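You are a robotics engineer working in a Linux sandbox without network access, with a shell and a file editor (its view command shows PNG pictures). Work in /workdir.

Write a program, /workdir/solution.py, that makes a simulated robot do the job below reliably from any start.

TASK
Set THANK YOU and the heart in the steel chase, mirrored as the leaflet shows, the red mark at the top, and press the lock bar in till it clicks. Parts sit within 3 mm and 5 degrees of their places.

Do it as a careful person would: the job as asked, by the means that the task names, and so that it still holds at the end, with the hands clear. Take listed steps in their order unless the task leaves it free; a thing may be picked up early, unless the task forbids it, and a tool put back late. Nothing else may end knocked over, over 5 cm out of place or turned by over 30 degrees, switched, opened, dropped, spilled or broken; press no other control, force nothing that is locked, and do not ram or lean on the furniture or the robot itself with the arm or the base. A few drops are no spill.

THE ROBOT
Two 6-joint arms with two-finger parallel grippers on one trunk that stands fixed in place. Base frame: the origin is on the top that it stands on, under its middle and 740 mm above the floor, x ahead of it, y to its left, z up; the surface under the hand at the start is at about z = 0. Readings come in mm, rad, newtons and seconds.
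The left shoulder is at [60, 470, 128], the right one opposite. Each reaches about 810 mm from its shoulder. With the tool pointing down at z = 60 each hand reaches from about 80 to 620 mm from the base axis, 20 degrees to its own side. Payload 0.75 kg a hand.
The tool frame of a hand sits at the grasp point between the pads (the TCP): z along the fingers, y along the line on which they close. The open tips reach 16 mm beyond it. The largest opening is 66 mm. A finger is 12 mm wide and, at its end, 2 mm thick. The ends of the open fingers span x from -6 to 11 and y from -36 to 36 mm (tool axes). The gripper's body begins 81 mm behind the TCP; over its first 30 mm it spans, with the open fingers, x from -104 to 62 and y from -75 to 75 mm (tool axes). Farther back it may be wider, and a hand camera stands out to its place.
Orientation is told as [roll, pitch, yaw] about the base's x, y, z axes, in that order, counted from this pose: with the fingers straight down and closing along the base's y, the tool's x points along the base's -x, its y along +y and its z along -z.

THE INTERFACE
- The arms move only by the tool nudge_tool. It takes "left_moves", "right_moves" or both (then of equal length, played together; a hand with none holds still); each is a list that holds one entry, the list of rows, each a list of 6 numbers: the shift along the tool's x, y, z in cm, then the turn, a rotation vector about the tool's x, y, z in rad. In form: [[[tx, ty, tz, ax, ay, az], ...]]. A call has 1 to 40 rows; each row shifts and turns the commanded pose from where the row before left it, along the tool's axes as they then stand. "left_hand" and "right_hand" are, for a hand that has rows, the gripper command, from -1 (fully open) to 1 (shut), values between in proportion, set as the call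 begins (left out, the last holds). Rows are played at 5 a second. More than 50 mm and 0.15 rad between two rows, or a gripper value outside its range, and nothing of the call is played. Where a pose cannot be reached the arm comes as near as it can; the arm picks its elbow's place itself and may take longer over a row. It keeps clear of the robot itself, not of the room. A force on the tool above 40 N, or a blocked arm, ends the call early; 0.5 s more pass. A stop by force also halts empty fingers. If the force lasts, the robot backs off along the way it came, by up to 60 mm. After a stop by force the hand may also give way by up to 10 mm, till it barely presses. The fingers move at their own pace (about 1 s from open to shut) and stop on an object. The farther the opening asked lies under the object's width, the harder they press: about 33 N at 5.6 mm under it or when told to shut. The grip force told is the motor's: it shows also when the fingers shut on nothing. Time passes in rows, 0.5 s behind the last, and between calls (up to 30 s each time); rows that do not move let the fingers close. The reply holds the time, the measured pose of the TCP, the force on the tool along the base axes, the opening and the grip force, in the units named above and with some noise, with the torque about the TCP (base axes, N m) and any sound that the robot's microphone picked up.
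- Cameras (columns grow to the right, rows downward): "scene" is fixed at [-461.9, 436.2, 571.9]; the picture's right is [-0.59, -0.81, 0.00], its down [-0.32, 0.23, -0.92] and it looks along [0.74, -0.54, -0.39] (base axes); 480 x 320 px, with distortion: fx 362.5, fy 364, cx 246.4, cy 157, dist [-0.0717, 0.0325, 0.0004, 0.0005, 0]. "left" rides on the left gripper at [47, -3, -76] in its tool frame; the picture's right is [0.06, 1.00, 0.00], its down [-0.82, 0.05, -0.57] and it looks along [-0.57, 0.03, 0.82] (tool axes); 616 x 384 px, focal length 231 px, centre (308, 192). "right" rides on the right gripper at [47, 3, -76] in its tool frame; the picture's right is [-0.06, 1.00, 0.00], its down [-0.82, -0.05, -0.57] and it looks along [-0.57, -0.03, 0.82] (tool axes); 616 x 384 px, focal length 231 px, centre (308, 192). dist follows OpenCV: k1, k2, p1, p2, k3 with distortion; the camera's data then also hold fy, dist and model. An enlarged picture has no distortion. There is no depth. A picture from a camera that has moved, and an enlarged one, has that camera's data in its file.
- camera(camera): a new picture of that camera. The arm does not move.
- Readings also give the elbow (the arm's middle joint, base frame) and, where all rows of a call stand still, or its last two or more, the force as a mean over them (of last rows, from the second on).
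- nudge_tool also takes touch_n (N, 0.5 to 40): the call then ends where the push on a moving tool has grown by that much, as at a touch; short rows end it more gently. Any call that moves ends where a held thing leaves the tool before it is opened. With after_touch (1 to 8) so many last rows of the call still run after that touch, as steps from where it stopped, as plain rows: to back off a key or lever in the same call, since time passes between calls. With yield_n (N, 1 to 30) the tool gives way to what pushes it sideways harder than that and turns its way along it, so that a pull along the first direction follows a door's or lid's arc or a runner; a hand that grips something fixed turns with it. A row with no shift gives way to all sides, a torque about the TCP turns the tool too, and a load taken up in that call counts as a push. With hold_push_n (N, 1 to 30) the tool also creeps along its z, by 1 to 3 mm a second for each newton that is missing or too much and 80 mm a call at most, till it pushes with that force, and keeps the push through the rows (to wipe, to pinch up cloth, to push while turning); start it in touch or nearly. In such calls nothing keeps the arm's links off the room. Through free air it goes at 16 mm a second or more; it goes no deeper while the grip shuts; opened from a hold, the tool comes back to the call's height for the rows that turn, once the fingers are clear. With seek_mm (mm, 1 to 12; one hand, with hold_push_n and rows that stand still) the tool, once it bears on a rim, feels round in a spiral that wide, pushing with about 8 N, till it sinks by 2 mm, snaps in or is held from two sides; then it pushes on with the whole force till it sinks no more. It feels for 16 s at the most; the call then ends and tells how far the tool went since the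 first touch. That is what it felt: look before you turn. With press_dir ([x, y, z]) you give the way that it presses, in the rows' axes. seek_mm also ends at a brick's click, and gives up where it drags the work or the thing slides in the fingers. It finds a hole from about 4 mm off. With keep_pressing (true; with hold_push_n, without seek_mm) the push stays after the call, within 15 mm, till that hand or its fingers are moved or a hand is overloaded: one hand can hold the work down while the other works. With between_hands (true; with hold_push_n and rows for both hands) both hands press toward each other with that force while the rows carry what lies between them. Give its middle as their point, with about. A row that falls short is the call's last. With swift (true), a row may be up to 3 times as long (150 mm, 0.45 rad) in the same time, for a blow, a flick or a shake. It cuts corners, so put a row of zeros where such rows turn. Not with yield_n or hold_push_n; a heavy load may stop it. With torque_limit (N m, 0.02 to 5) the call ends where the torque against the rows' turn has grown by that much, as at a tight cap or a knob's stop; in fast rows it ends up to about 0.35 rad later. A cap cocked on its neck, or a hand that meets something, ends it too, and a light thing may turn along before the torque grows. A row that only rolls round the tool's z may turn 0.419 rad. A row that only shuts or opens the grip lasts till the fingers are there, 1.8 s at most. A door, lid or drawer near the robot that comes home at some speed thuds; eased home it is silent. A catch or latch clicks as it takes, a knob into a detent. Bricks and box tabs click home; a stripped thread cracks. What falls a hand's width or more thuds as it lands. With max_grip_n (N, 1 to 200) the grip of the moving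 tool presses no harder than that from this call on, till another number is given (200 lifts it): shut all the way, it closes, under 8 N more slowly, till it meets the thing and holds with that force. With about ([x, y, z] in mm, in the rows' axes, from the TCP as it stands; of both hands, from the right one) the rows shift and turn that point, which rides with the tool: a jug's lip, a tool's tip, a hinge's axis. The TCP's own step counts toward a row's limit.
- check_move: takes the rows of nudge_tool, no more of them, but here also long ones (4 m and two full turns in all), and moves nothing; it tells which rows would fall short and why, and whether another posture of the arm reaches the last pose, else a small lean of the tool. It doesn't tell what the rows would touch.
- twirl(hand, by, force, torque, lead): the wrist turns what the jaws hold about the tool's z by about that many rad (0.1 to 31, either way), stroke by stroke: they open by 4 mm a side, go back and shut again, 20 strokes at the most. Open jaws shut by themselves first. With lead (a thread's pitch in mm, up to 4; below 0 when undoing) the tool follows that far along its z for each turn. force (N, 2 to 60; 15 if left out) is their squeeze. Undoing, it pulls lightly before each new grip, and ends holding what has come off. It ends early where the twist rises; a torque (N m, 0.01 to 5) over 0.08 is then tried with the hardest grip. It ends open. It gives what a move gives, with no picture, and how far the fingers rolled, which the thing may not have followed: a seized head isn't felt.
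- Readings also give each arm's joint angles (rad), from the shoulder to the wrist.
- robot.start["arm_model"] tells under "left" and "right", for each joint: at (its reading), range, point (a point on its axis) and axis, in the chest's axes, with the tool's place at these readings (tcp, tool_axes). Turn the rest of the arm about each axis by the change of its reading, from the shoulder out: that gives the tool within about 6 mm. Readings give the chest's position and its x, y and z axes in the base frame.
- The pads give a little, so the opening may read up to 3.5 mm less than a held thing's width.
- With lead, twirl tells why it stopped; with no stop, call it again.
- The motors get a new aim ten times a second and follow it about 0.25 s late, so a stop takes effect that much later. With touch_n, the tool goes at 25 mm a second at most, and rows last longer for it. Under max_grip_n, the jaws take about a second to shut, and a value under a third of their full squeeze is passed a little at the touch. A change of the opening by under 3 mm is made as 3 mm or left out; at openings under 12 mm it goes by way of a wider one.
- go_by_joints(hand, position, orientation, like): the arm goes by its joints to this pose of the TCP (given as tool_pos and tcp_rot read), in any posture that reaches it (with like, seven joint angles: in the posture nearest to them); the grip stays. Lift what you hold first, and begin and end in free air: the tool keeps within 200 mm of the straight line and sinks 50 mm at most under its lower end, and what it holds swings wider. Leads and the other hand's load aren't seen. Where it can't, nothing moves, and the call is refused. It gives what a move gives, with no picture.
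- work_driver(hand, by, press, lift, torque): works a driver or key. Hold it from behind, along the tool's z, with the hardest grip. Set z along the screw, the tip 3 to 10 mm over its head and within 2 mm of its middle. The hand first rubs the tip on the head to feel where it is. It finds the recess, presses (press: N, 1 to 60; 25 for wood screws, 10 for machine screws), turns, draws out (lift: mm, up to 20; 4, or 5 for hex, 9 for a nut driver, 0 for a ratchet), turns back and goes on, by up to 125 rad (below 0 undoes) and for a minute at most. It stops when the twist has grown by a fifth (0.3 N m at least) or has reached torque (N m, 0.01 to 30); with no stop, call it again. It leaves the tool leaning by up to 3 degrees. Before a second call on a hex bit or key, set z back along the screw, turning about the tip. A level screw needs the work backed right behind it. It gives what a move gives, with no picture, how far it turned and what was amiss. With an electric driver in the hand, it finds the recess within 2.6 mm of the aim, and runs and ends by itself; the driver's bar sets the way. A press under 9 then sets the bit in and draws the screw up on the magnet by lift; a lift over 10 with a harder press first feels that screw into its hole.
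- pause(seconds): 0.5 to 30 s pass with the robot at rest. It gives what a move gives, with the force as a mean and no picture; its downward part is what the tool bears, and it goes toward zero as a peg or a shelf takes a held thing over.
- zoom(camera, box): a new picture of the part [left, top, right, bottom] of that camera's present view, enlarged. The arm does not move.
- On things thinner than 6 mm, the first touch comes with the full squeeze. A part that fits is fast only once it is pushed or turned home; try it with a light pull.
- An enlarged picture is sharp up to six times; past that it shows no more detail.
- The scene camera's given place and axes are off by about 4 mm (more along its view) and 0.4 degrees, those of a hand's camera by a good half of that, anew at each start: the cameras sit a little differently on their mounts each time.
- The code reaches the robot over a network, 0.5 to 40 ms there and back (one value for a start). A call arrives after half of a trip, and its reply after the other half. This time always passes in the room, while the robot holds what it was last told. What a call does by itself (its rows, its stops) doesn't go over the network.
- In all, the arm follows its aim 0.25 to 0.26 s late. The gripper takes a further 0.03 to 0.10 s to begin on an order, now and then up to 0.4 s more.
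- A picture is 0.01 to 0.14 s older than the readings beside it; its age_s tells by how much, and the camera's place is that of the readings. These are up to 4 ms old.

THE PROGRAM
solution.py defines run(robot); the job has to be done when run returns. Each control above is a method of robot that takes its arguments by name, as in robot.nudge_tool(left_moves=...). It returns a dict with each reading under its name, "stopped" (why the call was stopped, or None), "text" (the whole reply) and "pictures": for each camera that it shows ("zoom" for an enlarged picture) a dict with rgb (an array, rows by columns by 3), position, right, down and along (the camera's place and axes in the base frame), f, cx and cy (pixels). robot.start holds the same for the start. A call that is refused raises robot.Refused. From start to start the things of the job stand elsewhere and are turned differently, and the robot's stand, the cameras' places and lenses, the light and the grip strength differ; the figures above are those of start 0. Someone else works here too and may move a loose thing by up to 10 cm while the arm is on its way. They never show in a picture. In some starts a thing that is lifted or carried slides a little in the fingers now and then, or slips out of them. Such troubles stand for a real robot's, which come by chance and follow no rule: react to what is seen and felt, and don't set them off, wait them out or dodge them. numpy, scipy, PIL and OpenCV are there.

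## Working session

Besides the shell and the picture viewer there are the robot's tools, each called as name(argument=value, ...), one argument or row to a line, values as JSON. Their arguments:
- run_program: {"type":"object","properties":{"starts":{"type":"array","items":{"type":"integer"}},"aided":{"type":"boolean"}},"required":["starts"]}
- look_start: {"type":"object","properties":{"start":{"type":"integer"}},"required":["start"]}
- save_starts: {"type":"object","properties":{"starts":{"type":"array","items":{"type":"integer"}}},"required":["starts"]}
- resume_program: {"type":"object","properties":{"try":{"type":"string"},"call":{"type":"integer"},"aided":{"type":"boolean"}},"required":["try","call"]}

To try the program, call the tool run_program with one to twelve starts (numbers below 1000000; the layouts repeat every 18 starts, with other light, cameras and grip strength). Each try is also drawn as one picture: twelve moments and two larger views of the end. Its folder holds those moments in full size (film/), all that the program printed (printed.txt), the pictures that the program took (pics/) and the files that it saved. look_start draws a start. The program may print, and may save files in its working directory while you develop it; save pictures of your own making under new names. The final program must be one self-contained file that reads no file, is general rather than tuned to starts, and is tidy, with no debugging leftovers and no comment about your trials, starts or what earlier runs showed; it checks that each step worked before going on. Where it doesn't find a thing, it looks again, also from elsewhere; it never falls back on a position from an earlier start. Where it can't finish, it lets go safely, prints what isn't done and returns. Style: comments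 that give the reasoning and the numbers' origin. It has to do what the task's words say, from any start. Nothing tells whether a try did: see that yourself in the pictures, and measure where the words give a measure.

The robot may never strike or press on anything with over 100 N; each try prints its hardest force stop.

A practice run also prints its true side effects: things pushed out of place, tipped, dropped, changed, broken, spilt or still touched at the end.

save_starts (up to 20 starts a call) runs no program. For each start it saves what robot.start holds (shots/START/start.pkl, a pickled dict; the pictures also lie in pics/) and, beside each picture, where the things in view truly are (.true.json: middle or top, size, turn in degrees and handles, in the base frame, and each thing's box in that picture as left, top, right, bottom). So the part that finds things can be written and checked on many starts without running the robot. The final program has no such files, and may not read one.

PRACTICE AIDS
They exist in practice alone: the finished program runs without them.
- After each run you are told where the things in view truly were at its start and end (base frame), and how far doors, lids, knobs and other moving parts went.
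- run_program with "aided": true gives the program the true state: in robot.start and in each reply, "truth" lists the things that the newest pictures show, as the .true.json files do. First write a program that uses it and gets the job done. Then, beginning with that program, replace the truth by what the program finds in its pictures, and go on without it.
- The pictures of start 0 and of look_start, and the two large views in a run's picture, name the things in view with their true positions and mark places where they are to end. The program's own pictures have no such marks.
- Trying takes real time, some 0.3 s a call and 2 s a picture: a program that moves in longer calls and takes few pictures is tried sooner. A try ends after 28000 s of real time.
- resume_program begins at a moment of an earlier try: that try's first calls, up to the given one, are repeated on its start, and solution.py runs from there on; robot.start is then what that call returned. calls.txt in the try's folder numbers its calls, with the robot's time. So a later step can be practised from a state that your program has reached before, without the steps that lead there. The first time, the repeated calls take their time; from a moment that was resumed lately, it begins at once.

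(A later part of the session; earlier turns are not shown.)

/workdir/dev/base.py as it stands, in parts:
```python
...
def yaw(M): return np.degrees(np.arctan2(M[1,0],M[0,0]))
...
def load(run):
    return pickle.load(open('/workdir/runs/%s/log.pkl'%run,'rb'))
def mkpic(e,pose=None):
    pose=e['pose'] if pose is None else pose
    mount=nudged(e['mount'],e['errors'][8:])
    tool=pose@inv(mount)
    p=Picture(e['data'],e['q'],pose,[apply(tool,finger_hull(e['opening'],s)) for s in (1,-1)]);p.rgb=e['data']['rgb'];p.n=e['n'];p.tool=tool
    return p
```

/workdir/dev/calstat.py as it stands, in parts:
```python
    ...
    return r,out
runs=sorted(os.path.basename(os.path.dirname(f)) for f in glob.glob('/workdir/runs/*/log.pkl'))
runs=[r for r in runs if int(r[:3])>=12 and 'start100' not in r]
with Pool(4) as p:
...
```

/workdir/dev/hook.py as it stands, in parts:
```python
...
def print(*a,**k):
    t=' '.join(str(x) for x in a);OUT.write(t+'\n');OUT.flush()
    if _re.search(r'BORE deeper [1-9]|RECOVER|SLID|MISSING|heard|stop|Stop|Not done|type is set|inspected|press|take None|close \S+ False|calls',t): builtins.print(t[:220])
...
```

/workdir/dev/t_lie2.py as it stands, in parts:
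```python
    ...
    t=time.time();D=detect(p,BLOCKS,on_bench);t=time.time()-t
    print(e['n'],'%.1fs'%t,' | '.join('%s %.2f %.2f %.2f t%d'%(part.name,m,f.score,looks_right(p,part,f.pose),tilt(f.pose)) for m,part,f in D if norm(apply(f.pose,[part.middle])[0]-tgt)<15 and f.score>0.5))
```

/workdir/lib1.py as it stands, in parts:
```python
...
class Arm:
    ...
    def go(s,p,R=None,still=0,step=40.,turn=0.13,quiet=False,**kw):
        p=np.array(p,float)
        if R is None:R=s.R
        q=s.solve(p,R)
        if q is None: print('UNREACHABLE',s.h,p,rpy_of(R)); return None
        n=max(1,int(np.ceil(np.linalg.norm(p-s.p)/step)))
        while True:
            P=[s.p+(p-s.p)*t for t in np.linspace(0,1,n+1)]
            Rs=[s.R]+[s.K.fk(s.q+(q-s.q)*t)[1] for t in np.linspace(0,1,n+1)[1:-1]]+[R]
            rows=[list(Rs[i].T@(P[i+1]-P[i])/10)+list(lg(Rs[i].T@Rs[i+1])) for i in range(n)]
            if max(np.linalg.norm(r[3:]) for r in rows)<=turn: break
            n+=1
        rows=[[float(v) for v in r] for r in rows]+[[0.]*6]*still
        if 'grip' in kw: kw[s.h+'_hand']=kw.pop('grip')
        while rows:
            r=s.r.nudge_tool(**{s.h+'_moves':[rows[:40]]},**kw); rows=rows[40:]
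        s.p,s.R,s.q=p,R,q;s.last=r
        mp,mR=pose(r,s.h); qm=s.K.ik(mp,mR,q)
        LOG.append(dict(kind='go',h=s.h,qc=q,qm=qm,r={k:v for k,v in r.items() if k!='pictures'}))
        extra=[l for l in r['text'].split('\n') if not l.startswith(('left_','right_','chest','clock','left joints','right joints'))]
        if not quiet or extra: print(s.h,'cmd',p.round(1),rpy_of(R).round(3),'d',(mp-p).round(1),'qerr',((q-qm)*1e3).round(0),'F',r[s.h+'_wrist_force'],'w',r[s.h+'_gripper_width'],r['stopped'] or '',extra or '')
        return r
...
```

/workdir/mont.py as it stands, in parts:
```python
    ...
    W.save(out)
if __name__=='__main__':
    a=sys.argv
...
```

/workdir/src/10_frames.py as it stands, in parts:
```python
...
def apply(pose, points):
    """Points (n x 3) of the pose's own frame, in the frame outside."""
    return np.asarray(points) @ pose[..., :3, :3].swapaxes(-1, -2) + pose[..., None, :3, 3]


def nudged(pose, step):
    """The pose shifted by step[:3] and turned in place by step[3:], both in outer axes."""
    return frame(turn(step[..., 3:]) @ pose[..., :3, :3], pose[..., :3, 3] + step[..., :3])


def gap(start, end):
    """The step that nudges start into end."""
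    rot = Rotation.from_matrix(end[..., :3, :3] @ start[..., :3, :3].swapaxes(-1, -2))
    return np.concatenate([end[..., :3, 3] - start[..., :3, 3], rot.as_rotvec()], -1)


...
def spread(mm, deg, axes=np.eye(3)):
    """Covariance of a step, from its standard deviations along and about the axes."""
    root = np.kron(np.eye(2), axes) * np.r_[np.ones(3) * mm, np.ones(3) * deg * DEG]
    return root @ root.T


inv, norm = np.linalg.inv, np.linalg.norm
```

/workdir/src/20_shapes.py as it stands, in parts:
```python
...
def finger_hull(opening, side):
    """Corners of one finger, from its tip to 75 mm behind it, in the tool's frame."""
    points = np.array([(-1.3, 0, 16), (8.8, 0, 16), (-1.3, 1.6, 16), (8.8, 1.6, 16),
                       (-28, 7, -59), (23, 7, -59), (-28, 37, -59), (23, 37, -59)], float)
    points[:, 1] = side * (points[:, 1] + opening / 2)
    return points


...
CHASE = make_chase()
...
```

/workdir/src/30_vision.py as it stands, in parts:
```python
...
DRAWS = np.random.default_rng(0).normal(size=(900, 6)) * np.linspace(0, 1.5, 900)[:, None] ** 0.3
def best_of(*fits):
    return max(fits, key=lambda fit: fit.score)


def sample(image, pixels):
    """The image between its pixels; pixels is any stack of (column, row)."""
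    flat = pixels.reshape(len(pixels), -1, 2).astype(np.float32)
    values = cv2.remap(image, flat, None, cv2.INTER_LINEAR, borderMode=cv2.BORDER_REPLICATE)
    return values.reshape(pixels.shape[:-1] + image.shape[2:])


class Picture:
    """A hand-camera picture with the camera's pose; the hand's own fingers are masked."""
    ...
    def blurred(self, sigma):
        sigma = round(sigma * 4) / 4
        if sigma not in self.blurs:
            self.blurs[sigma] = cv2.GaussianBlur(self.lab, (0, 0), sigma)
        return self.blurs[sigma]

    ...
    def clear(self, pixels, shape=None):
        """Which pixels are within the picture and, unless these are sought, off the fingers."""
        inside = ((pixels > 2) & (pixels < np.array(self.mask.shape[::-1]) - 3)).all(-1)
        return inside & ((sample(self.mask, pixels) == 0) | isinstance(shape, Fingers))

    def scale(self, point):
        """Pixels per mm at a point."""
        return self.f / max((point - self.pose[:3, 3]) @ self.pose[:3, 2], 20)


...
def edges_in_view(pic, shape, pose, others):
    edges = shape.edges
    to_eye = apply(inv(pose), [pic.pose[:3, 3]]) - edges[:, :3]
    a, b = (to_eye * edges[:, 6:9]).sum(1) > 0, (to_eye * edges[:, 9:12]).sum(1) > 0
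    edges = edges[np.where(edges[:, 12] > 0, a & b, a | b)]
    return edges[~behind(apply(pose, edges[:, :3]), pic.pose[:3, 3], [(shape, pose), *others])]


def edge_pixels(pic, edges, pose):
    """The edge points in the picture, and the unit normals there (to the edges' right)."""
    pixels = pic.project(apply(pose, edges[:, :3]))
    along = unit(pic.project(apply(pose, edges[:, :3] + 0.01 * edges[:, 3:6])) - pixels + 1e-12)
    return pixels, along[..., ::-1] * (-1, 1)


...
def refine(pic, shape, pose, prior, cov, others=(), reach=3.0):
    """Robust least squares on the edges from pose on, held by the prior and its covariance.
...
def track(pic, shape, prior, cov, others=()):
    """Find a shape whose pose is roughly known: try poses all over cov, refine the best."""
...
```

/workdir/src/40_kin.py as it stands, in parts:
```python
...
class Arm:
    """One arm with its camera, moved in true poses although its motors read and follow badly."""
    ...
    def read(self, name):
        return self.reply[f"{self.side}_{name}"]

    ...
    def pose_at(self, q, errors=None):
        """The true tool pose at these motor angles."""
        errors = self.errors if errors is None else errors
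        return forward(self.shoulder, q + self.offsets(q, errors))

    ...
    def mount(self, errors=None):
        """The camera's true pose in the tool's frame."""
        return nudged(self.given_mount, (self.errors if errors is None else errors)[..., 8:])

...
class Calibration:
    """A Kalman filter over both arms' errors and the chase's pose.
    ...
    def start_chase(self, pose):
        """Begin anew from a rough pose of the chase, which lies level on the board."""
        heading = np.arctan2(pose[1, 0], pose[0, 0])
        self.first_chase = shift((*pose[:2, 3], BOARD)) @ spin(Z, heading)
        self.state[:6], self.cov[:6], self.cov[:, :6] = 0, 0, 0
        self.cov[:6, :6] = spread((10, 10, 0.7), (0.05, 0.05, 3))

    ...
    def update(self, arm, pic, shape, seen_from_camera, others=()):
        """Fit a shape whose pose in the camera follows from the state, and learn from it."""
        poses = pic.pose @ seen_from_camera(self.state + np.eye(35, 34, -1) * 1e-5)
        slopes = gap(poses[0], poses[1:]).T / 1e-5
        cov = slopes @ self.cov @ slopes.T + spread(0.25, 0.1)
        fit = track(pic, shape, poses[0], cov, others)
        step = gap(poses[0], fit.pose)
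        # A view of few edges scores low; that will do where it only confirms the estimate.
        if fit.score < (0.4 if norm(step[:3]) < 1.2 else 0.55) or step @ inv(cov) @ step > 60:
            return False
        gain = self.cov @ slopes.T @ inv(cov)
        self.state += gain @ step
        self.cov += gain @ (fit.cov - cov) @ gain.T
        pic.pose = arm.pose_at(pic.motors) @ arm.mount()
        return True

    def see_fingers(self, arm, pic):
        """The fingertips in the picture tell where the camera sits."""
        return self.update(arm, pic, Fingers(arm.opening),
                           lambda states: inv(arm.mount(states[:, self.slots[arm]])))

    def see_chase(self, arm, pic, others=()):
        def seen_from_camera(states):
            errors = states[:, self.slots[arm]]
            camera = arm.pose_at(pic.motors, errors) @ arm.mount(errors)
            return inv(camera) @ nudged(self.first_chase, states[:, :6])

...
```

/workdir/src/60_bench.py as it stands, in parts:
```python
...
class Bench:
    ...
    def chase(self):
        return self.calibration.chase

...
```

```bash
cd /workdir; grep -n -A60 "FAULT" runs/034_start62/trace.txt | grep -v "aim \[" | cut -c1-200 | head -70; echo ......; grep -v "aim \[" runs/034_start71/trace.txt | awk '/#38[0-9]/{f=1} f' | cut -c1-200 | head -70
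```

```text
24:#95 FAULT stop drop H [330.4 -79.   56. ] y-89.8 t0.3
27-#98 RECOVER None
28-#100 check 1 T 1.03 [ 1.   0.1 -0.1] MISSING ['H']
29-#170 inspected [308.  -44.4  23.3] []
30-#170 inspected [238.9  -4.6  19.8] []
31-#170 inspected [493.1 345.   14.6] []
32-#170 inspected [558.9  84.1  17.1] []
33-#170 inspected [538.2  32.7  46.9] []
34-#170 located sp[454, 55, 14] t0 O[105, -24, 7] t0 he[116, -119, 12] t0 lo[446, -95, 15] t87 K[109, -222, 8] t0 A[262, -203, 20] t0 Y[194, 218, 17] t0 U[233, -413, 18] t4 N[448, -190, 20] t0 H[309, 
35-#170 plan H 13.3 right stage [ 299.6 -247.8   22.4] y-59.5 t98.0 tip [1. 0. 9.] lean 150.0 cl [-0.0, -1.0, -0.0]
36-#172 close H True [308.9 -46.2  27.2] y-165.3 t179.9 TRUE [312.0, -48.0, 27.0] y-166 t180
37-#180 take ('H', 'tip [1.2 0.2 9.5] lean 149.8 cl [0.0, -1.0, 0.0]') 30.7 last fit 1.00 [ 0.2 -0.4  0.4 -0.   0.   0.1]
38-#183 held 1.00/109 tip [ 2.  -0.3  9.4] lean 149.7 cl [0.0, -1.0, 0.0] moved [-0.5 -0.3 -0.7 -0.1 -0.   0.1] 
39-#184 release H miss [-0.2  0.8 -0.1 -0.2  0.2 -0.6] F [0.0, 0.8, 1.7]
40-#186 plan H 4.4 right stage [ 419.6 -246.7   10.1] y90.5 t8.0 tip [ 1.6  0.  12. ] lean 52.5 cl [-0.0, -1.0, -0.0]
41-#188 close H False False TRUE [305.0, -256.0, 20.0] y-78 t90
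42-#248 inspected [ 304.8 -253.8   19. ] []
43-#248 inspected [ 302.9 -238.1   -4. ] []
44-#248 inspected [ 303.3 -253.3   49.3] []
45-#248 inspected [490.3 346.8  16.8] []
46-#248 located sp[454, 55, 14] t0 O[106, -23, 7] t0 he[115, -120, 9] t0 lo[446, -96, 15] t93 K[108, -224, 9] t0 A[263, -202, 21] t0 Y[194, 217, 17] t0 U[232, -415, 20] t8 N[448, -190, 21] t0 H[305, -
47-#250 close H False False TRUE [305.0, -256.0, 20.0] y-78 t90
48-#312 inspected [ 304.8 -253.8   19.2] []
49-#312 inspected [ 300.8 -237.9   -5.7] []
50-#312 inspected [ 305.9 -254.3   44.5] []
51-#312 inspected [551.3 180.2  15.2] []
52-#312 inspected [496.1 358.2  -4. ] []
53-#312 inspected [245.6 -99.   57. ] []
54-#312 inspected [488.7 344.   20.3] []
55-#312 inspected [ 255.8 -430.4   14.9] []
56-#312 located sp[453, 55, 14] t0 O[106, -24, 7] t0 he[115, -120, 10] t0 lo[446, -96, 16] t94 K[108, -224, 9] t0 A[263, -202, 22] t0 Y[194, 218, 17] t0 U[232, -414, 19] t0 N[449, -192, 18] t11 H[305,
57-#314 close H False False TRUE [305.0, -256.0, 20.0] y-78 t90
58-#374 inspected [ 304.7 -253.9   19.5] []
59-#374 inspected [ 302.5 -237.6   -4.9] []
60-#374 inspected [ 308.  -259.8   43.8] []
61-#374 inspected [492.8 352.4  11. ] []
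62-#374 inspected [550.4 179.8  15.2] []
63-#374 inspected [476.2 337.1  54.6] []
64-#374 inspected [244.9 -99.9  59.4] []
65-#374 located sp[454, 55, 14] t0 O[106, -24, 6] t0 he[115, -119, 9] t0 lo[446, -95, 16] t94 K[108, -224, 8] t0 A[263, -202, 21] t0 Y[193, 218, 17] t0 U[232, -414, 19] t0 N[447, -190, 18] t0 H[304, -
66-#376 close H False False TRUE [305.0, -256.0, 20.0] y-78 t90
67-#436 inspected [ 304.7 -254.    19.8] []
68-#436 inspected [ 302.8 -237.    -5.8] []
69-#436 inspected [ 308.3 -260.1   44.5] []
70-#436 inspected [ 287.7 -256.9   -4.4] []
71-#436 inspected [554.4 180.   16.5] []
72-#436 inspected [493.5 352.6   8.7] []
73-#436 inspected [ 244.7 -101.6   63.5] []
74-#436 located sp[454, 55, 14] t0 O[106, -24, 7] t0 he[117, -120, 8] t10 lo[446, -96, 16] t93 K[108, -223, 9] t0 A[263, -202, 21] t0 Y[193, 218, 17] t0 U[232, -414, 18] t0 N[448, -190, 21] t0 H[304, 
75-#438 close H False False TRUE [305.0, -256.0, 20.0] y-78 t90
76-#498 inspected [ 304.8 -253.6   19.3] []
77-#498 inspected [ 301.  -238.1   -5.8] []
78-#498 inspected [ 298.9 -252.1   44.2] []
79-#498 inspected [551.  179.9  15.1] []
80-#498 inspected [494.5 355.7  -0.5] []
81-#498 inspected [ 308.6 -268.4   62.3] []
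82-#498 inspected [ 254.6 -423.1   21.1] []
83-#498 located sp[454, 55, 14] t0 O[106, -24, 6] t0 he[115, -120, 9] t0 lo[446, -96, 16] t94 K[108, -223, 10] t0 A[263, -203, 21] t0 Y[193, 218, 17] t0 U[232, -414, 20] t0 N[447, -190, 18] t0 H[305, 
84-#500 close H False False TRUE [305.0, -256.0, 20.0] y-78 t90
......
#388 inspected [265.5 -26.6  23. ] []
#388 inspected [ 560.6 -177.    20.4] []
#388 inspected [271.7 -20.   49.3] []
#388 inspected [ 13.6 -59.6  15.5] []
#388 located U[243, -125, 15] t0 he[233, -284, 22] t0 O[234, 312, 17] t0 lo[484, -197, 15] t95 Y[266, -26, 25] t89
#388 plan Y inf
#388 plan U 0.1 right stage [ 242.8 -131.2    8.3] y151.4 t0.0 tip [ 0.   0.  14.5] lean 0.0 cl [1.0, 0.0, 0.0]
#390 close U True [ 244.  -126.    18.3] y-135.8 t0.2 TRUE [243.0, -130.0, 21.0] y-137 t0
#398 take ('U', 'tip [-1.6 -0.2 14.1] lean 0.3 cl [1.0, -0.0, -0.0]') 19.4 last fit 0.82 [-0.1  0.   1.   1.  -0.1 -0.1]
#400 held 0.87/237 tip [-0.2 -0.6 14.5] lean 1.8 cl [1.0, 0.01, -0.02] moved [ 0.7 -1.3 -0.4 -1.1  1.3 -0.4] 
#401 release U miss [-0.3  1.2  0.1 -0.1  0.1 -0.3] F [0.2, 0.9, 2.6]
#403 plan Y inf
#403 plan U 0.1 right stage [ 242.8 -131.2    8.3] y151.4 t0.0 tip [ 0.   0.  14.5] lean 0.0 cl [1.0, 0.0, 0.0]
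#405 close U True [ 242.9 -131.9   18.6] y151.4 t0.7 TRUE [241.0, -135.0, 21.0] y150 t0
#414 take ('U', 'tip [-0.2 -1.5 15.4] lean 0.1 cl [1.0, -0.0, 0.0]') 19.4 last fit 0.83 [-0.2  0.8  0.6  0.8 -0.1 -0.3]
#416 held 0.91/235 tip [-0.1 -1.  15.6] lean 1.4 cl [1.0, 0.01, -0.0] moved [ 0.2  0.  -0.1 -1.1  0.7 -0.6] 
#417 release U miss [-0.8  0.5 -0.5 -0.1  0.2 -0.3] F [0.2, 1.6, 2.4]
#419 plan Y inf
#419 plan U 0.1 right stage [ 242.8 -131.2    8.3] y151.4 t0.0 tip [ 0.   0.  14.5] lean 0.0 cl [1.0, 0.0, 0.0]
#421 close U True [ 241.7 -130.6   18.6] y150.8 t0.6 TRUE [240.0, -134.0, 21.0] y150 t0
#428 take ('U', 'tip [ 1.1  1.1 12.8] lean 0.3 cl [1.0, -0.0, -0.0]') 19.4 last fit 0.88 [ 0.4  0.5  0.4  0.7 -0.3 -0.5]
#430 held 0.90/232 tip [ 0.   1.3 13. ] lean 1.3 cl [1.0, 0.0, 0.0] moved [-0.9  0.4 -0.3 -1.5  0.5 -0.2] 
#432 release U miss [-0.5  0.1 -0.8 -0.1  0.1 -0.1] F [0.2, 1.4, -1.1]
#434 plan Y inf
#434 plan U 0.1 right stage [ 242.8 -131.2    8.3] y151.4 t0.0 tip [ 0.   0.  14.5] lean 0.0 cl [1.0, 0.0, 0.0]
#436 close U True [ 241.1 -130.6   18.3] y151.8 t0.6 TRUE [240.0, -134.0, 21.0] y151 t0
#444 take ('U', 'tip [ 0.3  0.1 14.2] lean 0.1 cl [1.0, 0.0, -0.0]') 19.4 last fit 0.89 [ 0.   0.3  1.   0.3 -0.7 -0.4]
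#446 held 0.93/235 tip [-0.   0.1 14.9] lean 1.2 cl [1.0, 0.01, 0.0] moved [-0.4 -0.1 -0.7 -1.   0.4 -0.6] 
#447 release U miss [ 0.3  1.1 -0.2 -0.2  0.2  0.1] F [1.0, 1.3, 1.7]
#449 plan Y inf
#449 plan U 0.1 right stage [ 242.8 -131.2    8.3] y151.4 t0.0 tip [ 0.   0.  14.5] lean 0.0 cl [1.0, 0.0, 0.0]
#451 close U True [ 241.9 -130.1   18.2] y150.6 t0.5 TRUE [241.0, -134.0, 21.0] y150 t0
#459 take ('U', 'tip [ 0.3 -0.2 14.6] lean 0.1 cl [1.0, 0.0, -0.0]') 19.4 last fit 0.88 [ 0.5  0.7  1.1  0.3 -0.7 -0.5]
#461 held 0.92/237 tip [-0.1 -0.2 14.9] lean 1.4 cl [1.0, 0.01, 0.0] moved [-0.5 -0.1 -0.4 -1.2  0.5 -0.6] 
#463 release U miss [-0.   0.3 -0.4  0.1  0.1  0. ] F [-2.7, -4.7, 0.6]
#465 plan Y inf
#465 plan U 0.1 right stage [ 242.8 -131.2    8.3] y151.4 t0.0 tip [ 0.   0.  14.5] lean 0.0 cl [1.0, 0.0, 0.0]
#467 close U True [ 241.4 -130.8   18.4] y151.2 t0.3 TRUE [240.0, -135.0, 21.0] y150 t0
#474 take ('U', 'tip [ 0.4  0.3 13.1] lean 0.2 cl [1.0, -0.0, -0.0]') 19.4 last fit 0.81 [-0.1  0.4  0.9  0.6 -0.4 -0.5]
#476 held 0.91/234 tip [-0.1  0.5 13.5] lean 0.7 cl [1.0, 0.01, -0.0] moved [-0.4  0.3 -0.4 -0.6  0.4 -0.7] 
#479 release U miss [-0.  -0.9 -0.6  0.1  0.2  0. ] F [-2.8, -5.5, 0.0]
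#481 plan Y inf
#481 plan U 0.1 right stage [ 242.8 -131.2    8.3] y151.4 t0.0 tip [ 0.   0.  14.5] lean 0.0 cl [1.0, 0.0, 0.0]
#483 close U True [ 242.3 -131.7   18.6] y151.7 t0.3 TRUE [241.0, -136.0, 21.0] y150 t0
#490 take ('U', 'tip [ 0.8  1.  14.1] lean 0.1 cl [1.0, -0.0, -0.0]') 19.4 last fit 0.85 [-0.1  0.6  0.2  0.4 -0.7 -0.5]
#492 held 0.91/235 tip [-0.1  0.9 13.8] lean 1.0 cl [1.0, 0.01, -0.01] moved [-1.   0.2  0.2 -0.8  0.7 -0.6] 
#493 release U miss [-0.3 -0.4  0.3 -0.  -0.1 -0.2] F [0.1, 1.7, 2.5]
#495 plan Y inf
#495 plan U 0.1 right stage [ 242.8 -131.2    8.3] y151.4 t0.0 tip [ 0.   0.  14.5] lean 0.0 cl [1.0, 0.0, 0.0]
#497 close U True [ 240.6 -131.4   18.3] y150.9 t0.3 TRUE [239.0, -135.0, 21.0] y150 t0
#506 take ('U', 'tip [-0.4 -0.5 14.7] lean 0.2 cl [1.0, -0.0, -0.0]') 19.4 last fit 0.86 [ 0.2  0.5  1.1  0.4 -0.6 -0.3]
#508 held 0.91/235 tip [-0.1 -0.  14.8] lean 1.6 cl [1.0, 0.01, -0.01] moved [ 0.2  0.1 -0.1 -1.   1.  -0.4] 
#509 release U miss [ 0.4 -0.2 -0.2  0.   0.   0. ] F [-0.3, 0.5, 3.2]
#511 plan Y inf
#511 plan U 0.1 right stage [ 242.8 -131.2    8.3] y151.4 t0.0 tip [ 0.   0.  14.5] lean 0.0 cl [1.0, 0.0, 0.0]
#513 close U True [ 242.8 -131.5   18.5] y152.1 t0.5 TRUE [241.0, -135.0, 21.0] y151 t0
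#521 take ('U', 'tip [ 0.1 -0.5 13.4] lean 0.3 cl [1.0, -0.01, -0.0]') 19.4 last fit 0.83 [ 0.1  0.3  0.6  0.6 -0.2 -0.3]
#523 held 0.90/232 tip [-0.1 -0.1 13.2] lean 0.4 cl [1.0, 0.01, -0.01] moved [-0.1  0.3  0.2 -0.2  0.3 -0.8] 
#524 release U miss [ 0.7  1.1 -0.5 -0.2 -0.1  0. ] F [0.3, 1.0, 1.6]
#526 plan Y inf
#526 plan U 0.1 right stage [ 242.8 -131.2    8.3] y151.4 t0.0 tip [ 0.   0.  14.5] lean 0.0 cl [1.0, 0.0, 0.0]
#528 close U True [ 242.8 -130.2   18.5] y150.8 t0.6 TRUE [242.0, -134.0, 21.0] y150 t0
#537 take ('U', 'tip [-0.9 -1.8 16. ] lean 0.2 cl [1.0, 0.0, -0.0]') 19.4 last fit 0.87 [ 0.4  0.2  1.1  0.1 -0.8 -0.3]
#539 held 0.87/238 tip [-0.1 -1.2 15.7] lean 0.3 cl [1.0, 0.01, -0.0] moved [ 0.9  0.2  0.3  0.2  0.1 -0.4] 
#540 release U miss [-0.5 -0.6 -0.2 -0.2 -0.1 -0.2] F [0.5, 1.2, 2.6]
#542 plan Y inf
#542 plan U 0.1 right stage [ 242.8 -131.2    8.3] y151.4 t0.0 tip [ 0.   0.  14.5] lean 0.0 cl [1.0, 0.0, 0.0]
#544 close U True [ 242.3 -132.    18.5] y151.0 t0.3 TRUE [241.0, -136.0, 21.0] y150 t0
#552 take ('U', 'tip [ 0.3  0.8 13.9] lean 0.3 cl [1.0, -0.0, -0.0]') 19.4 last fit 0.92 [ 0.5  0.7  1.   0.4 -0.3 -0. ]
#554 held 0.93/234 tip [-0.   0.7 14.2] lean 0.4 cl [1.0, 0.01, 0.0] moved [-0.4 -0.1 -0.4 -0.7  0.2 -0.8] 
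```

```bash
cd /workdir; cat > dev/c69b.py <<'E'
from base import *
def track2(pic, shape, prior, cov, others=(),N=24):
    edges = edges_in_view(pic, shape, prior, others)
    edges = edges[::1 + len(edges) // 120]
    poses = nudged(prior, DRAWS @ np.linalg.cholesky(cov).T)
    pixels, normals = edge_pixels(pic, edges, poses)
    scatter = np.median(norm(pixels - pixels[0], axis=2))
    sigma = np.clip(scatter / 8, 1, 6)
    slopes = [sample(cv2.Sobel(pic.blurred(sigma), -1, *d) * sigma / 8, pixels) for d in ((1, 0), (0, 1))]
    square = ((slopes[0] * normals[..., :1] + slopes[1] * normals[..., 1:]) ** 2).sum(2)
    agree = (square / ((slopes[0] ** 2 + slopes[1] ** 2).sum(2) + 8)) ** 2
    merit = np.where(pic.clear(pixels, shape), agree, 0.1).mean(1) - 0.002 * (DRAWS ** 2).sum(1)
    reach = max(2.0, 3 * sigma / pic.scale(prior[:3, 3]))
    fits = [refine(pic, shape, poses[i], prior, cov, others, reach) for i in np.argsort(-merit)[:N]]
    return fits,scatter,sigma,reach
runs=sorted(os.path.basename(os.path.dirname(f)) for f in glob.glob('/workdir/runs/*/log.pkl'))
for r in [r for r in runs if int(r[:3])>=12 and 'start100' not in r]:
    L=load(r);pics={e['n']:e for e in L if e['kind']=='pic'}
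    for e in L:
        if e['kind']=='fit' and e['name'] not in ('chase','fingers'): break
        if e['kind']=='fit' and e['name']=='chase' and pics[e['n']]['data']['f']>240:
            p=mkpic(pics[e['n']],e['cam'])
            fits,sc,sg,re_=track2(p,CHASE,e['prior'],e['cov'],N=12)
            s=np.array([f.score for f in fits])
            if (s[:4]<s.max()-0.1).any() or s.max()<0.7:
                b=best_of(*fits)
                print(r,e['n'],'sc %.1f sg %.1f reach %.1f'%(sc,sg,re_),(s*100).astype(int),gap(e['prior'],b.pose)[:3],'mah %.1f'%(gap(e['prior'],b.pose)@inv(e['cov'])@gap(e['prior'],b.pose)))
E
cd dev && time python3 c69b.py
```

```text
033_start60 12 sc 2.4 sg 1.0 reach 2.0 [70 93 93 93 93 93 93 93 70 81 93 92] [-0.46  0.53  1.87] mah 6.4
033_start60 19 sc 1.1 sg 1.0 reach 2.0 [75 74 74 91 74 75 91 91 75 92 91 75] [-0.29  0.24  0.17] mah 0.8
033_start61 22 sc 36.8 sg 4.6 reach 8.6 [90 90 90 50 90 36 49 40 33 41 40 90] [-19.08  -5.31   2.  ] mah 8.5
033_start62 12 sc 2.2 sg 1.0 reach 2.0 [66 65 65 79 65 66 79 78 65 78 78 79] [ 0.7  -0.84  1.3 ] mah 5.0
033_start64 31 sc 1.2 sg 1.0 reach 2.0 [73 73 73 73 73 73 90 73 73 73 73 73] [-0.2   0.43  1.26] mah 5.1
033_start65 24 sc 2.5 sg 1.0 reach 2.0 [79 80 89 79 79 90 79 79 80 80 79 80] [1.26 0.5  2.87] mah 11.5
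033_start65 31 sc 1.1 sg 1.0 reach 2.0 [67 67 68 67 68 67 68 66 68 68 66 67] [ 0.29 -0.52 -0.31] mah 2.1
033_start66 24 sc 2.3 sg 1.0 reach 2.0 [87 87 75 73 87 87 87 75 76 76 88 87] [-0.83  0.09  1.93] mah 9.6
033_start67 12 sc 2.6 sg 1.0 reach 2.0 [87 63 44 44 44 44 44 56 64 63 44 63] [ 0.4  -2.72  4.47] mah 21.6
033_start67 22 sc 36.7 sg 4.6 reach 8.6 [91 91 43 44 54 91 43 26 59 58 54 56] [-23.75   6.79   3.07] mah 3.7
034_start62 12 sc 2.2 sg 1.0 reach 2.0 [68 78 68 78 79 78 78 79 69 78 79 78] [ 0.8  -0.8   1.07] mah 3.4
034_start65 24 sc 2.5 sg 1.0 reach 2.0 [80 80 90 79 81 81 80 90 80 80 90 81] [1.26 0.45 3.22] mah 14.1
034_start65 31 sc 1.1 sg 1.0 reach 2.0 [67 68 67 67 68 67 67 67 67 67 67 67] [ 0.28 -0.4  -0.17] mah 1.3
034_start69 10 sc 40.5 sg 5.1 reach 9.5 [56 89 76 89 89 55 55 55 58 89 89 89] [0.62 2.68 2.39] mah 7.8
034_start69 24 sc 2.2 sg 1.0 reach 2.0 [57 57 57 57 57 56 57 57 58 57 57 57] [-2.09 -0.78  1.4 ] mah 8.6
034_start69 26 sc 1.6 sg 1.0 reach 2.0 [41 41 42 42 41 37 46 40 38 41 41 47] [-1.85  2.21  1.49] mah 14.5
034_start69 29 sc 1.9 sg 1.0 reach 2.0 [43 43 31 42 33 32 14 32 46 49 47 49] [-2.81  2.41  0.95] mah 13.6
034_start69 37 sc 1.5 sg 1.0 reach 2.0 [57 58 58 59 57 57 58 58 58 58 59 58] [-0.23 -0.95  0.22] mah 2.7
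034_start69 39 sc 1.3 sg 1.0 reach 2.0 [43 43 44 43 43 43 44 43 43 44 43 44] [-1.98  0.04  0.18] mah 10.6
034_start69 42 sc 1.5 sg 1.0 reach 2.0 [44 46 47 45 44 44 44 44 45 45 44 45] [-1.32  1.49  0.17] mah 5.9
034_start70 10 sc 39.5 sg 4.9 reach 9.3 [91 92 89 61 92 91 91 89 92 92 85 91] [-0.17  0.41 -3.17] mah 0.3
034_start70 24 sc 2.5 sg 1.0 reach 2.0 [92 80 92 79 92 79 79 92 92 92 92 79] [0.13 1.71 2.05] mah 10.2
034_start71 19 sc 1.2 sg 1.0 reach 2.0 [66 66 66 66 66 66 66 67 66 65 66 66] [-0.06 -0.16 -0.64] mah 0.7
034_start71 22 sc 36.8 sg 4.6 reach 8.7 [90 90 60 54 60 91 90 90 90 90 60 61] [ -8.57 -16.95   0.4 ] mah 3.7
034_start71 24 sc 2.3 sg 1.0 reach 2.0 [79 91 91 91 91 79 91 79 91 79 79 91] [-1.52 -1.73  1.88] mah 11.0
real	0m50.695s
user	0m49.608s
sys	0m1.021s
```

```bash
cd /workdir; cat > dev/calre.py <<'E'
from base import *
U6=np.array([1,1,1,57.3,57.3,57.3])
def fake(L):
    arms={}
    for e in L:
        if e['kind']=='pic' and e['h'] not in arms:
            a=Arm.__new__(Arm);a.side=e['h'];a.given_mount=e['mount'];a.shoulder=np.zeros(3);a.errors=e['errors']
            a.shoulder=e['pose'][:3,3]-(a.pose_at(e['q'])@a.mount())[:3,3]
            a.reply={};arms[e['h']]=a
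    return arms
def replay(r,verbose=True,stop=12):
    L=load(r);arms=fake(L);cal=Calibration([arms['left'],arms['right']])
    pics={e['n']:e for e in L if e['kind']=='pic'};out=[];done=set()
    for e in L:
        if e['kind']!='fit':continue
        if e['name'] not in ('chase','fingers'): break
        d=pics[e['n']];a=arms[d['h']];a.reply[a.side+'_gripper_width']=d['opening']
        tool=a.pose_at(d['q']);p=Picture(d['data'],d['q'],tool@a.mount(),[apply(tool,finger_hull(d['opening'],s)) for s in (1,-1)])
        if e['n'] in done: continue
        if e['name']=='fingers': cal.see_fingers(a,p)
        elif d['data']['f']<240:
            if e['score']>0.65 and cal.first_chase is None: cal.start_chase(e['pose'])
            continue
        else:
            before=cal.state.copy();ok=cal.see_chase(a,p)
            f=track(p,CHASE,cal.chase,spread(.01,.01))
            out.append((a.side[0],ok,f.score,INFO.get('mah',0)))
            if verbose: print(e['n'],a.side,ok,'%.2f'%f.score,cal.chase[:3,3],'%.1f'%yaw(cal.chase),a.errors[:8]*1000,INFO)
        done.add(e['n'])
        if len(out)>=stop: break
    return out,cal,pics
INFO={}
if __name__=='__main__':
    def update(self, arm, pic, shape, seen_from_camera, others=()):
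        poses = pic.pose @ seen_from_camera(self.state + np.eye(35, 34, -1) * 1e-5)
        slopes = gap(poses[0], poses[1:]).T / 1e-5
        cov = slopes @ self.cov @ slopes.T + spread(0.25, 0.1)
        fit = track(pic, shape, poses[0], cov, others)
        wide = track(pic, shape, poses[0], cov+spread(4,1), others)
        near = refine(pic, shape, wide.pose, poses[0], cov, others, 1)
        m=lambda f:gap(poses[0],f.pose)@inv(cov)@gap(poses[0],f.pose)
        INFO.update(s='%.2f %.2f %.2f'%(fit.score,wide.score,near.score),mah=round(m(best_of(fit,near)),1),wide=gap(poses[0],wide.pose)*U6,sd=np.sqrt(np.diag(cov))*U6)
        fit=best_of(fit,near)
        step = gap(poses[0], fit.pose)
        if fit.score < (0.4 if norm(step[:3]) < 1.2 else 0.55) or step @ inv(cov) @ step > 60:
            return False
        gain = self.cov @ slopes.T @ inv(cov)
        self.state += gain @ step
        self.cov += gain @ (fit.cov - cov) @ gain.T
        pic.pose = arm.pose_at(pic.motors) @ arm.mount()
        return True
    Calibration.update=update
    for r in sys.argv[1:]:
        o,c,pics=replay(r);print([t for t in list(pics.values())[-1]['truth'].values() if 'chase' in t['name']][:1])
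E
cd dev && python3 calre.py 034_start69 033_start67 | cut -c1-330
```

```text
10 left True 0.39 [274.33 -52.66   8.95] -91.9 [-29.56   2.81  -2.77  60.37  24.77  12.64   0.87  -0.52] {'s': '0.90 0.89 0.87', 'mah': np.float64(7.9), 'wide': array([ 0.67,  2.65,  2.3 , -2.81,  2.99, -0.04]), 'sd': array([22.5 , 20.5 , 18.7 ,  2.84,  2.16,  3.88])}
12 left True 0.89 [274.19 -55.55   8.96] -92.9 [-31.24   7.58 -17.47  60.58  28.49  29.76  15.54  -2.04] {'s': '0.91 0.89 0.90', 'mah': np.float64(8.0), 'wide': array([-0.63,  0.19,  1.86, -0.49,  0.45,  0.02]), 'sd': array([1.41, 1.19, 0.77, 0.4 , 0.43, 0.18])}
14 left True 0.77 [272.75 -52.92   8.96] -92.1 [-34.57   7.17   1.17  65.67  22.55  11.13  -5.28   1.68] {'s': '0.78 0.80 0.78', 'mah': np.float64(5.4), 'wide': array([ 0.55, -1.64,  2.62, -0.54, -0.38, -0.01]), 'sd': array([0.99, 1.06, 1.2 , 0.33, 0.37, 0.24])}
17 left True 0.96 [273.73 -52.01   8.99] -91.9 [-31.88   9.26   0.19  64.5   25.13  10.74 -10.82   1.88] {'s': '0.94 0.94 0.93', 'mah': np.float64(1.7), 'wide': array([ 0.37, -0.18, -0.76, -0.1 , -0.18,  0.06]), 'sd': array([0.79, 0.78, 0.8 , 0.28, 0.23, 0.15])}
19 left True 0.81 [273.78 -52.8    8.88] -91.6 [-34.09  10.59  -0.9   66.08  23.79   3.47 -10.66   2.05] {'s': '0.87 0.85 0.86', 'mah': np.float64(2.1), 'wide': array([ 0.87,  0.22,  0.57,  0.04,  0.47, -0.02]), 'sd': array([0.73, 0.61, 0.66, 0.23, 0.19, 0.15])}
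22 right True 0.58 [278.52 -50.52   8.95] -91.3 [  9.14 -20.1   13.13  18.03   9.35 -36.48  -4.93   2.52] {'s': '0.89 0.89 0.89', 'mah': np.float64(3.2), 'wide': array([19.03,  1.81, -5.03, -0.63, -0.44, -2.32]), 'sd': array([20.19, 18.15, 16.03,  2.67,  2.36,  2.6 ])}
24 right True 0.97 [283.9  -48.33   8.82] -90.6 [ -7.07 -10.66  -1.65  21.19  11.79 -62.99  12.49  -1.52] {'s': '0.59 1.00 0.99', 'mah': np.float64(22.1), 'wide': array([-1.67,  3.84,  2.67,  0.05, -0.48, -0.14]), 'sd': array([1.28, 1.09, 0.79, 0.37, 0.43, 0.18])}
26 right True 0.86 [284.76 -48.31   8.52] -90.3 [ -9.05  -9.3    0.08  21.39  11.45 -69.67  10.97  -3.95] {'s': '0.85 0.86 0.87', 'mah': np.float64(5.1), 'wide': array([ 0.91,  1.35, -0.24,  0.85,  0.03, -0.04]), 'sd': array([0.69, 0.79, 1.06, 0.31, 0.28, 0.18])}
29 right True 0.84 [284.3  -48.48   8.43] -90.4 [ -9.07 -12.03   2.64  22.09   8.28 -70.06  17.    -3.84] {'s': '0.87 0.89 0.87', 'mah': np.float64(7.0), 'wide': array([-0.64, -0.81,  0.78, -0.05, -0.11, -0.18]), 'sd': array([0.8 , 0.79, 0.83, 0.28, 0.28, 0.16])}
31 right True 0.78 [283.68 -48.81   8.45] -90.4 [ -8.11 -13.82   3.98  22.33   7.53 -69.56  17.04  -2.86] {'s': '0.81 0.81 0.81', 'mah': np.float64(1.3), 'wide': array([-0.15, -0.66, -0.33,  0.15,  0.29,  0.06]), 'sd': array([0.6 , 0.57, 0.75, 0.2 , 0.18, 0.14])}
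35 right True 0.82 [283.24 -48.95   8.51] -90.4 [ -7.52 -15.44   6.06  22.04   6.79 -67.3   17.45  -2.03] {'s': '0.87 0.87 0.87', 'mah': np.float64(0.6), 'wide': array([-0.11,  0.22,  0.44, -0.21, -0.01, -0.02]), 'sd': array([0.6 , 0.61, 0.68, 0.17, 0.17, 0.14])}
37 right True 0.99 [283.53 -48.81   8.49] -90.4 [ -9.15 -14.3    4.91  22.98   7.01 -69.06  16.33  -2.  ] {'s': '0.99 0.99 0.99', 'mah': np.float64(1.0), 'wide': array([-0.28,  0.07, -0.03, -0.33, -0.31,  0.02]), 'sd': array([0.62, 0.58, 0.57, 0.17, 0.17, 0.14])}
[{'name': 'steel chase', 'centre': [285.0, -50.0, 18.0], 'size': [144.0, 132.0, 17.0], 'yaw': -90.0, 'tilt': 0, 'foot_top_z': [9.0, 26.0]}]
10 left True 0.43 [293.44   3.9    8.98] -88.4 [ 36.21  -6.47  -3.2  -72.88   7.81 -15.52  -1.75  -0.61] {'s': '0.91 0.91 0.91', 'mah': np.float64(9.3), 'wide': array([-1.49, -2.08, -4.43,  2.25, -3.88, -0.69]), 'sd': array([21.61, 20.86, 17.52,  2.76,  2.28,  3.87])}
12 left True 0.91 [297.52  -4.83   8.84] -90.8 [ 48.78   6.71 -36.56 -88.66  11.57  42.36  38.64  -7.24] {'s': '0.91 0.91 0.91', 'mah': np.float64(25.7), 'wide': array([ 0.17, -2.74,  5.13,  0.07, -0.16,  0.16]), 'sd': array([1.37, 1.43, 1.  , 0.43, 0.44, 0.19])}
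14 left True 0.87 [295.87  -0.92   8.82] -90.3 [ 46.56  -5.57  -8.84 -85.75   0.33  29.72  27.02  -4.09] {'s': '0.89 0.89 0.88', 'mah': np.float64(6.9), 'wide': array([ 1.79, -0.78,  2.57,  0.09, -0.4 , -0.22]), 'sd': array([1.37, 0.86, 1.1 , 0.34, 0.55, 0.28])}
17 left True 0.97 [296.99   0.78   8.77] -90.0 [ 50.55  -6.23  -4.75 -86.17  -1.5   27.91  20.15  -4.47] {'s': '0.99 0.99 0.99', 'mah': np.float64(2.8), 'wide': array([-0.54,  0.8 , -1.  , -0.09, -0.09,  0.08]), 'sd': array([0.74, 0.74, 0.72, 0.24, 0.22, 0.15])}
19 left True 0.76 [296.86   1.31   8.85] -90.0 [ 51.67  -5.53  -2.34 -86.54  -2.74  30.18  12.07  -2.81] {'s': '0.79 0.80 0.78', 'mah': np.float64(2.5), 'wide': array([-0.54,  0.14, -0.92,  0.54,  0.07,  0.12]), 'sd': array([0.62, 0.6 , 0.81, 0.18, 0.2 , 0.14])}
22 right True 0.60 [291.66  -1.58   8.81] -90.7 [  3.73  10.59  -8.1  -54.15   5.79 -17.01   2.91  -1.55] {'s': '0.91 0.92 0.91', 'mah': np.float64(3.8), 'wide': array([-23.35,   6.62,   2.92,   2.08,   2.72,  -1.61]), 'sd': array([20.32, 18.69, 17.64,  2.78,  2.25,  2.6 ])}
24 right True 0.97 [288.63  -3.44   8.83] -90.9 [  5.11  10.1   -6.33 -51.08  11.2  -12.28  -5.38  -1.25] {'s': '0.98 0.94 0.96', 'mah': np.float64(3.9), 'wide': array([-0.63, -0.8 , -1.78,  0.28, -0.16, -0.13]), 'sd': array([1.5 , 1.26, 0.91, 0.42, 0.43, 0.2 ])}
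26 right True 0.86 [288.52  -3.89   8.87] -90.8 [  5.12  13.71  -5.1  -51.7   11.56 -14.71 -14.82  -1.64] {'s': '0.86 0.85 0.86', 'mah': np.float64(1.0), 'wide': array([-0.1 ,  0.27,  0.53,  0.51,  0.18,  0.02]), 'sd': array([0.71, 0.85, 1.  , 0.26, 0.25, 0.17])}
29 right True 0.92 [288.38  -3.95   8.86] -90.8 [  5.92  11.97  -3.61 -53.11  10.04 -13.52 -12.25  -1.02] {'s': '0.92 0.92 0.92', 'mah': np.float64(1.3), 'wide': array([-0.49, -0.12,  0.31,  0.13,  0.38, -0.08]), 'sd': array([0.72, 0.85, 0.83, 0.26, 0.24, 0.15])}
31 right True 0.83 [287.83  -4.42   8.87] -90.8 [  6.65   7.17  -1.08 -53.03   8.82 -12.79  -4.78  -0.48] {'s': '0.87 0.90 0.87', 'mah': np.float64(1.8), 'wide': array([-0.1 , -0.59,  0.43,  0.28, -0.01,  0.03]), 'sd': array([0.62, 0.6 , 0.75, 0.22, 0.18, 0.14])}
[{'name': 'steel chase', 'centre': [285.0, 0.0, 18.0], 'size': [144.0, 132.0, 17.0], 'yaw': -90.0, 'tilt': 0, 'foot_top_z': [9.0, 26.0]}]
```

```bash
cd /workdir; cp -r src src_bak5; python3 - <<'E'
import re
p='src/40_kin.py';s=open(p).read()
old=s[s.index('        """Fit a shape whose pose in the camera follows from the state'):s.index('        pic.pose = arm.pose_at(pic.motors) @ arm.mount()')]
new='''        """Fit a shape whose pose in the camera follows from the state, and learn from it."""
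        def expect(state):
            poses = pic.pose @ seen_from_camera(state + np.eye(35, 34, -1) * 1e-5)
            slopes = gap(poses[0], poses[1:]).T / 1e-5
            return poses[0], slopes, slopes @ self.cov @ slopes.T + spread(0.25, 0.1)

        pose, _, cov = expect(self.state)
        fit = track(pic, shape, pose, cov, others)
        if fit.score < 0.8:     # a wall's foot may have been taken for its rim, so search wider
            wide = track(pic, shape, pose, cov + spread(4, 1), others)
            wide = refine(pic, shape, wide.pose, pose, cov, others, reach=1)
            fit = wide if wide.score > fit.score + 0.1 else fit
        step = gap(pose, fit.pose)
        # A view of few edges scores low; that will do where it only confirms the estimate.
        if fit.score < (0.4 if norm(step[:3]) < 1.2 else 0.55) or step @ inv(cov) @ step > 60:
            return False
        change = np.zeros(34)
        for _ in range(3):      # the first steps are some 20 mm long, too long to be linear
            pose, slopes, cov = expect(self.state + change)
            gain = self.cov @ slopes.T @ inv(cov)
            change = gain @ (gap(pose, fit.pose) + slopes @ change)
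        self.state += change
        self.cov += gain @ (fit.cov - cov) @ gain.T
'''
s=s.replace(old,new);open(p,'w').write(s)
E
cat > dev/calre2.py <<'E'
from calre import *
import calre
runs=sorted(os.path.basename(os.path.dirname(f)) for f in glob.glob('/workdir/runs/*/log.pkl'))
runs=[r for r in runs if int(r[:3])>=12 and 'start100' not in r]
_t=track;T=[]
import base
def tr(pic,shape,prior,cov,others=()):
    f=_t(pic,shape,prior,cov,others);T.append((f,prior,cov));return f
base.track=tr
_u=Calibration.update
def upd(s,*a):
    T.clear();r=_u(s,*a);f,p,c=max(T,key=lambda t:t[0].score);c=T[0][2];INFO['mah']=gap(p,f.pose)@inv(c)@gap(p,f.pose);return r
Calibration.update=upd
for r in runs:
    o,c,pics=replay(r,False,10)
    if o:
        t=[t for p in pics.values() for t in p['truth'].values() if 'chase' in t['name']]
        print(r,' '.join('%s%s%.2f/%d'%(h,'' if ok else '!',s,m) for h,ok,s,m in o),c.chase[:3,3]-t[0]['centre'] if t else '')
E
cd dev && time python3 calre2.py
```

```text
016_start18 l0.90/3 l0.90/3 l0.87/5 l0.94/4 l0.82/1 r0.87/1 r0.96/6 r0.80/4 r0.91/6 r0.83/0 [-3.33 -0.44 -9.12]
023_start55 r0.92/1 r0.92/1 r0.78/28 r0.91/2 r0.75/0 l0.89/2 l0.91/5 l0.88/6 l0.95/4 l0.86/3 [ 1.99  2.04 -9.3 ]
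033_start60 l0.94/2 l0.94/5 l0.92/5 l0.86/3 l0.89/0 r0.85/3 r0.91/4 r0.95/9 r0.78/1 r0.79/4 [ 1.92  1.38 -9.13]
033_start61 r0.88/2 r0.81/6 r0.89/5 r0.83/7 r0.73/26 l0.90/8 l0.92/12 l0.86/3 l0.90/6 l0.73/1 [ 2.13  2.93 -9.54]
033_start62 l0.89/3 l0.78/8 l0.84/2 l0.93/2 l0.85/1 r0.87/5 r0.93/4 r0.91/4 r0.89/9 r0.79/1 [-2.84  1.22 -9.35]
033_start63 r0.85/0 r0.99/1 r0.76/14 r0.91/1 r0.77/1 l0.91/6 l0.85/4 l0.90/1 l0.85/1 l0.87/2 [ 3.72 -3.35 -8.91]
033_start64 r0.90/2 r0.90/1 r0.88/4 r0.84/4 r0.75/16 l0.90/4 l0.93/5 l0.89/12 l0.98/3 l0.83/10 [-2.12  4.3  -9.29]
033_start65 r0.92/2 r0.82/3 r0.88/7 r0.92/2 r0.89/0 l0.89/1 l0.88/12 l0.89/3 l0.90/3 l0.68/60 [-0.2  -1.33 -9.27]
033_start66 r0.83/4 r0.93/5 r0.74/5 r0.86/5 r0.76/23 l0.86/3 l0.88/10 l0.88/0 l0.94/4 l0.70/5 [11.95 -1.79 -9.45]
033_start67 l0.91/9 l0.91/12 l0.89/2 l0.98/3 l0.79/12 r0.91/3 r0.94/2 r0.85/1 r0.92/1 r0.82/2 [ 2.02 -3.52 -9.17]
034_start61 r0.88/2 r0.83/5 r0.88/6 r0.83/7 r0.72/30 l0.89/8 l0.91/12 l0.86/3 l0.92/5 l0.72/41 [ 2.3   2.58 -9.58]
034_start62 l0.91/4 l0.78/3 l0.84/2 l0.92/1 l0.86/1 r0.86/5 r0.94/3 r0.89/5 r0.86/10 r0.79/1 [-3.35  1.32 -9.41]
034_start63 r0.85/0 r1.00/2 r0.78/18 r0.92/1 r0.79/0 l0.90/6 l0.84/4 l0.90/1 l0.85/0 l0.85/1 [ 3.78 -3.7  -8.88]
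034_start65 r0.92/2 r0.83/3 r0.88/7 r0.92/2 r0.89/1 l0.88/1 l0.88/15 l0.90/4 l0.93/3 l0.67/26 [ 0.48 -1.69 -9.25]
034_start68 l0.91/1 l0.78/4 l0.85/4 l0.89/0 l0.81/0 r0.87/1 r0.97/8 r0.80/4 r0.89/7 r0.80/3 [ 0.26  0.72 -9.37]
034_start69 l0.90/7 l0.90/4 l0.76/3 l0.94/1 l0.81/1 r0.89/3 r0.98/15 r0.87/4 r0.76/9 r0.75/3 [ 0.34  2.26 -9.33]
034_start70 r0.89/0 r0.95/4 r0.83/4 r0.89/5 r0.90/2 l0.90/1 l0.92/10 l0.82/3 l0.95/3 l0.73/47 [-0.24 -0.2  -9.24]
034_start71 r0.76/1 r0.93/5 r0.73/6 r0.82/7 r0.65/18 l0.91/3 l0.91/11 l0.82/5 l0.94/3 l0.74/20 [-0.42  3.06 -9.73]
real	0m51.520s
user	0m48.790s
sys	0m2.492s
```

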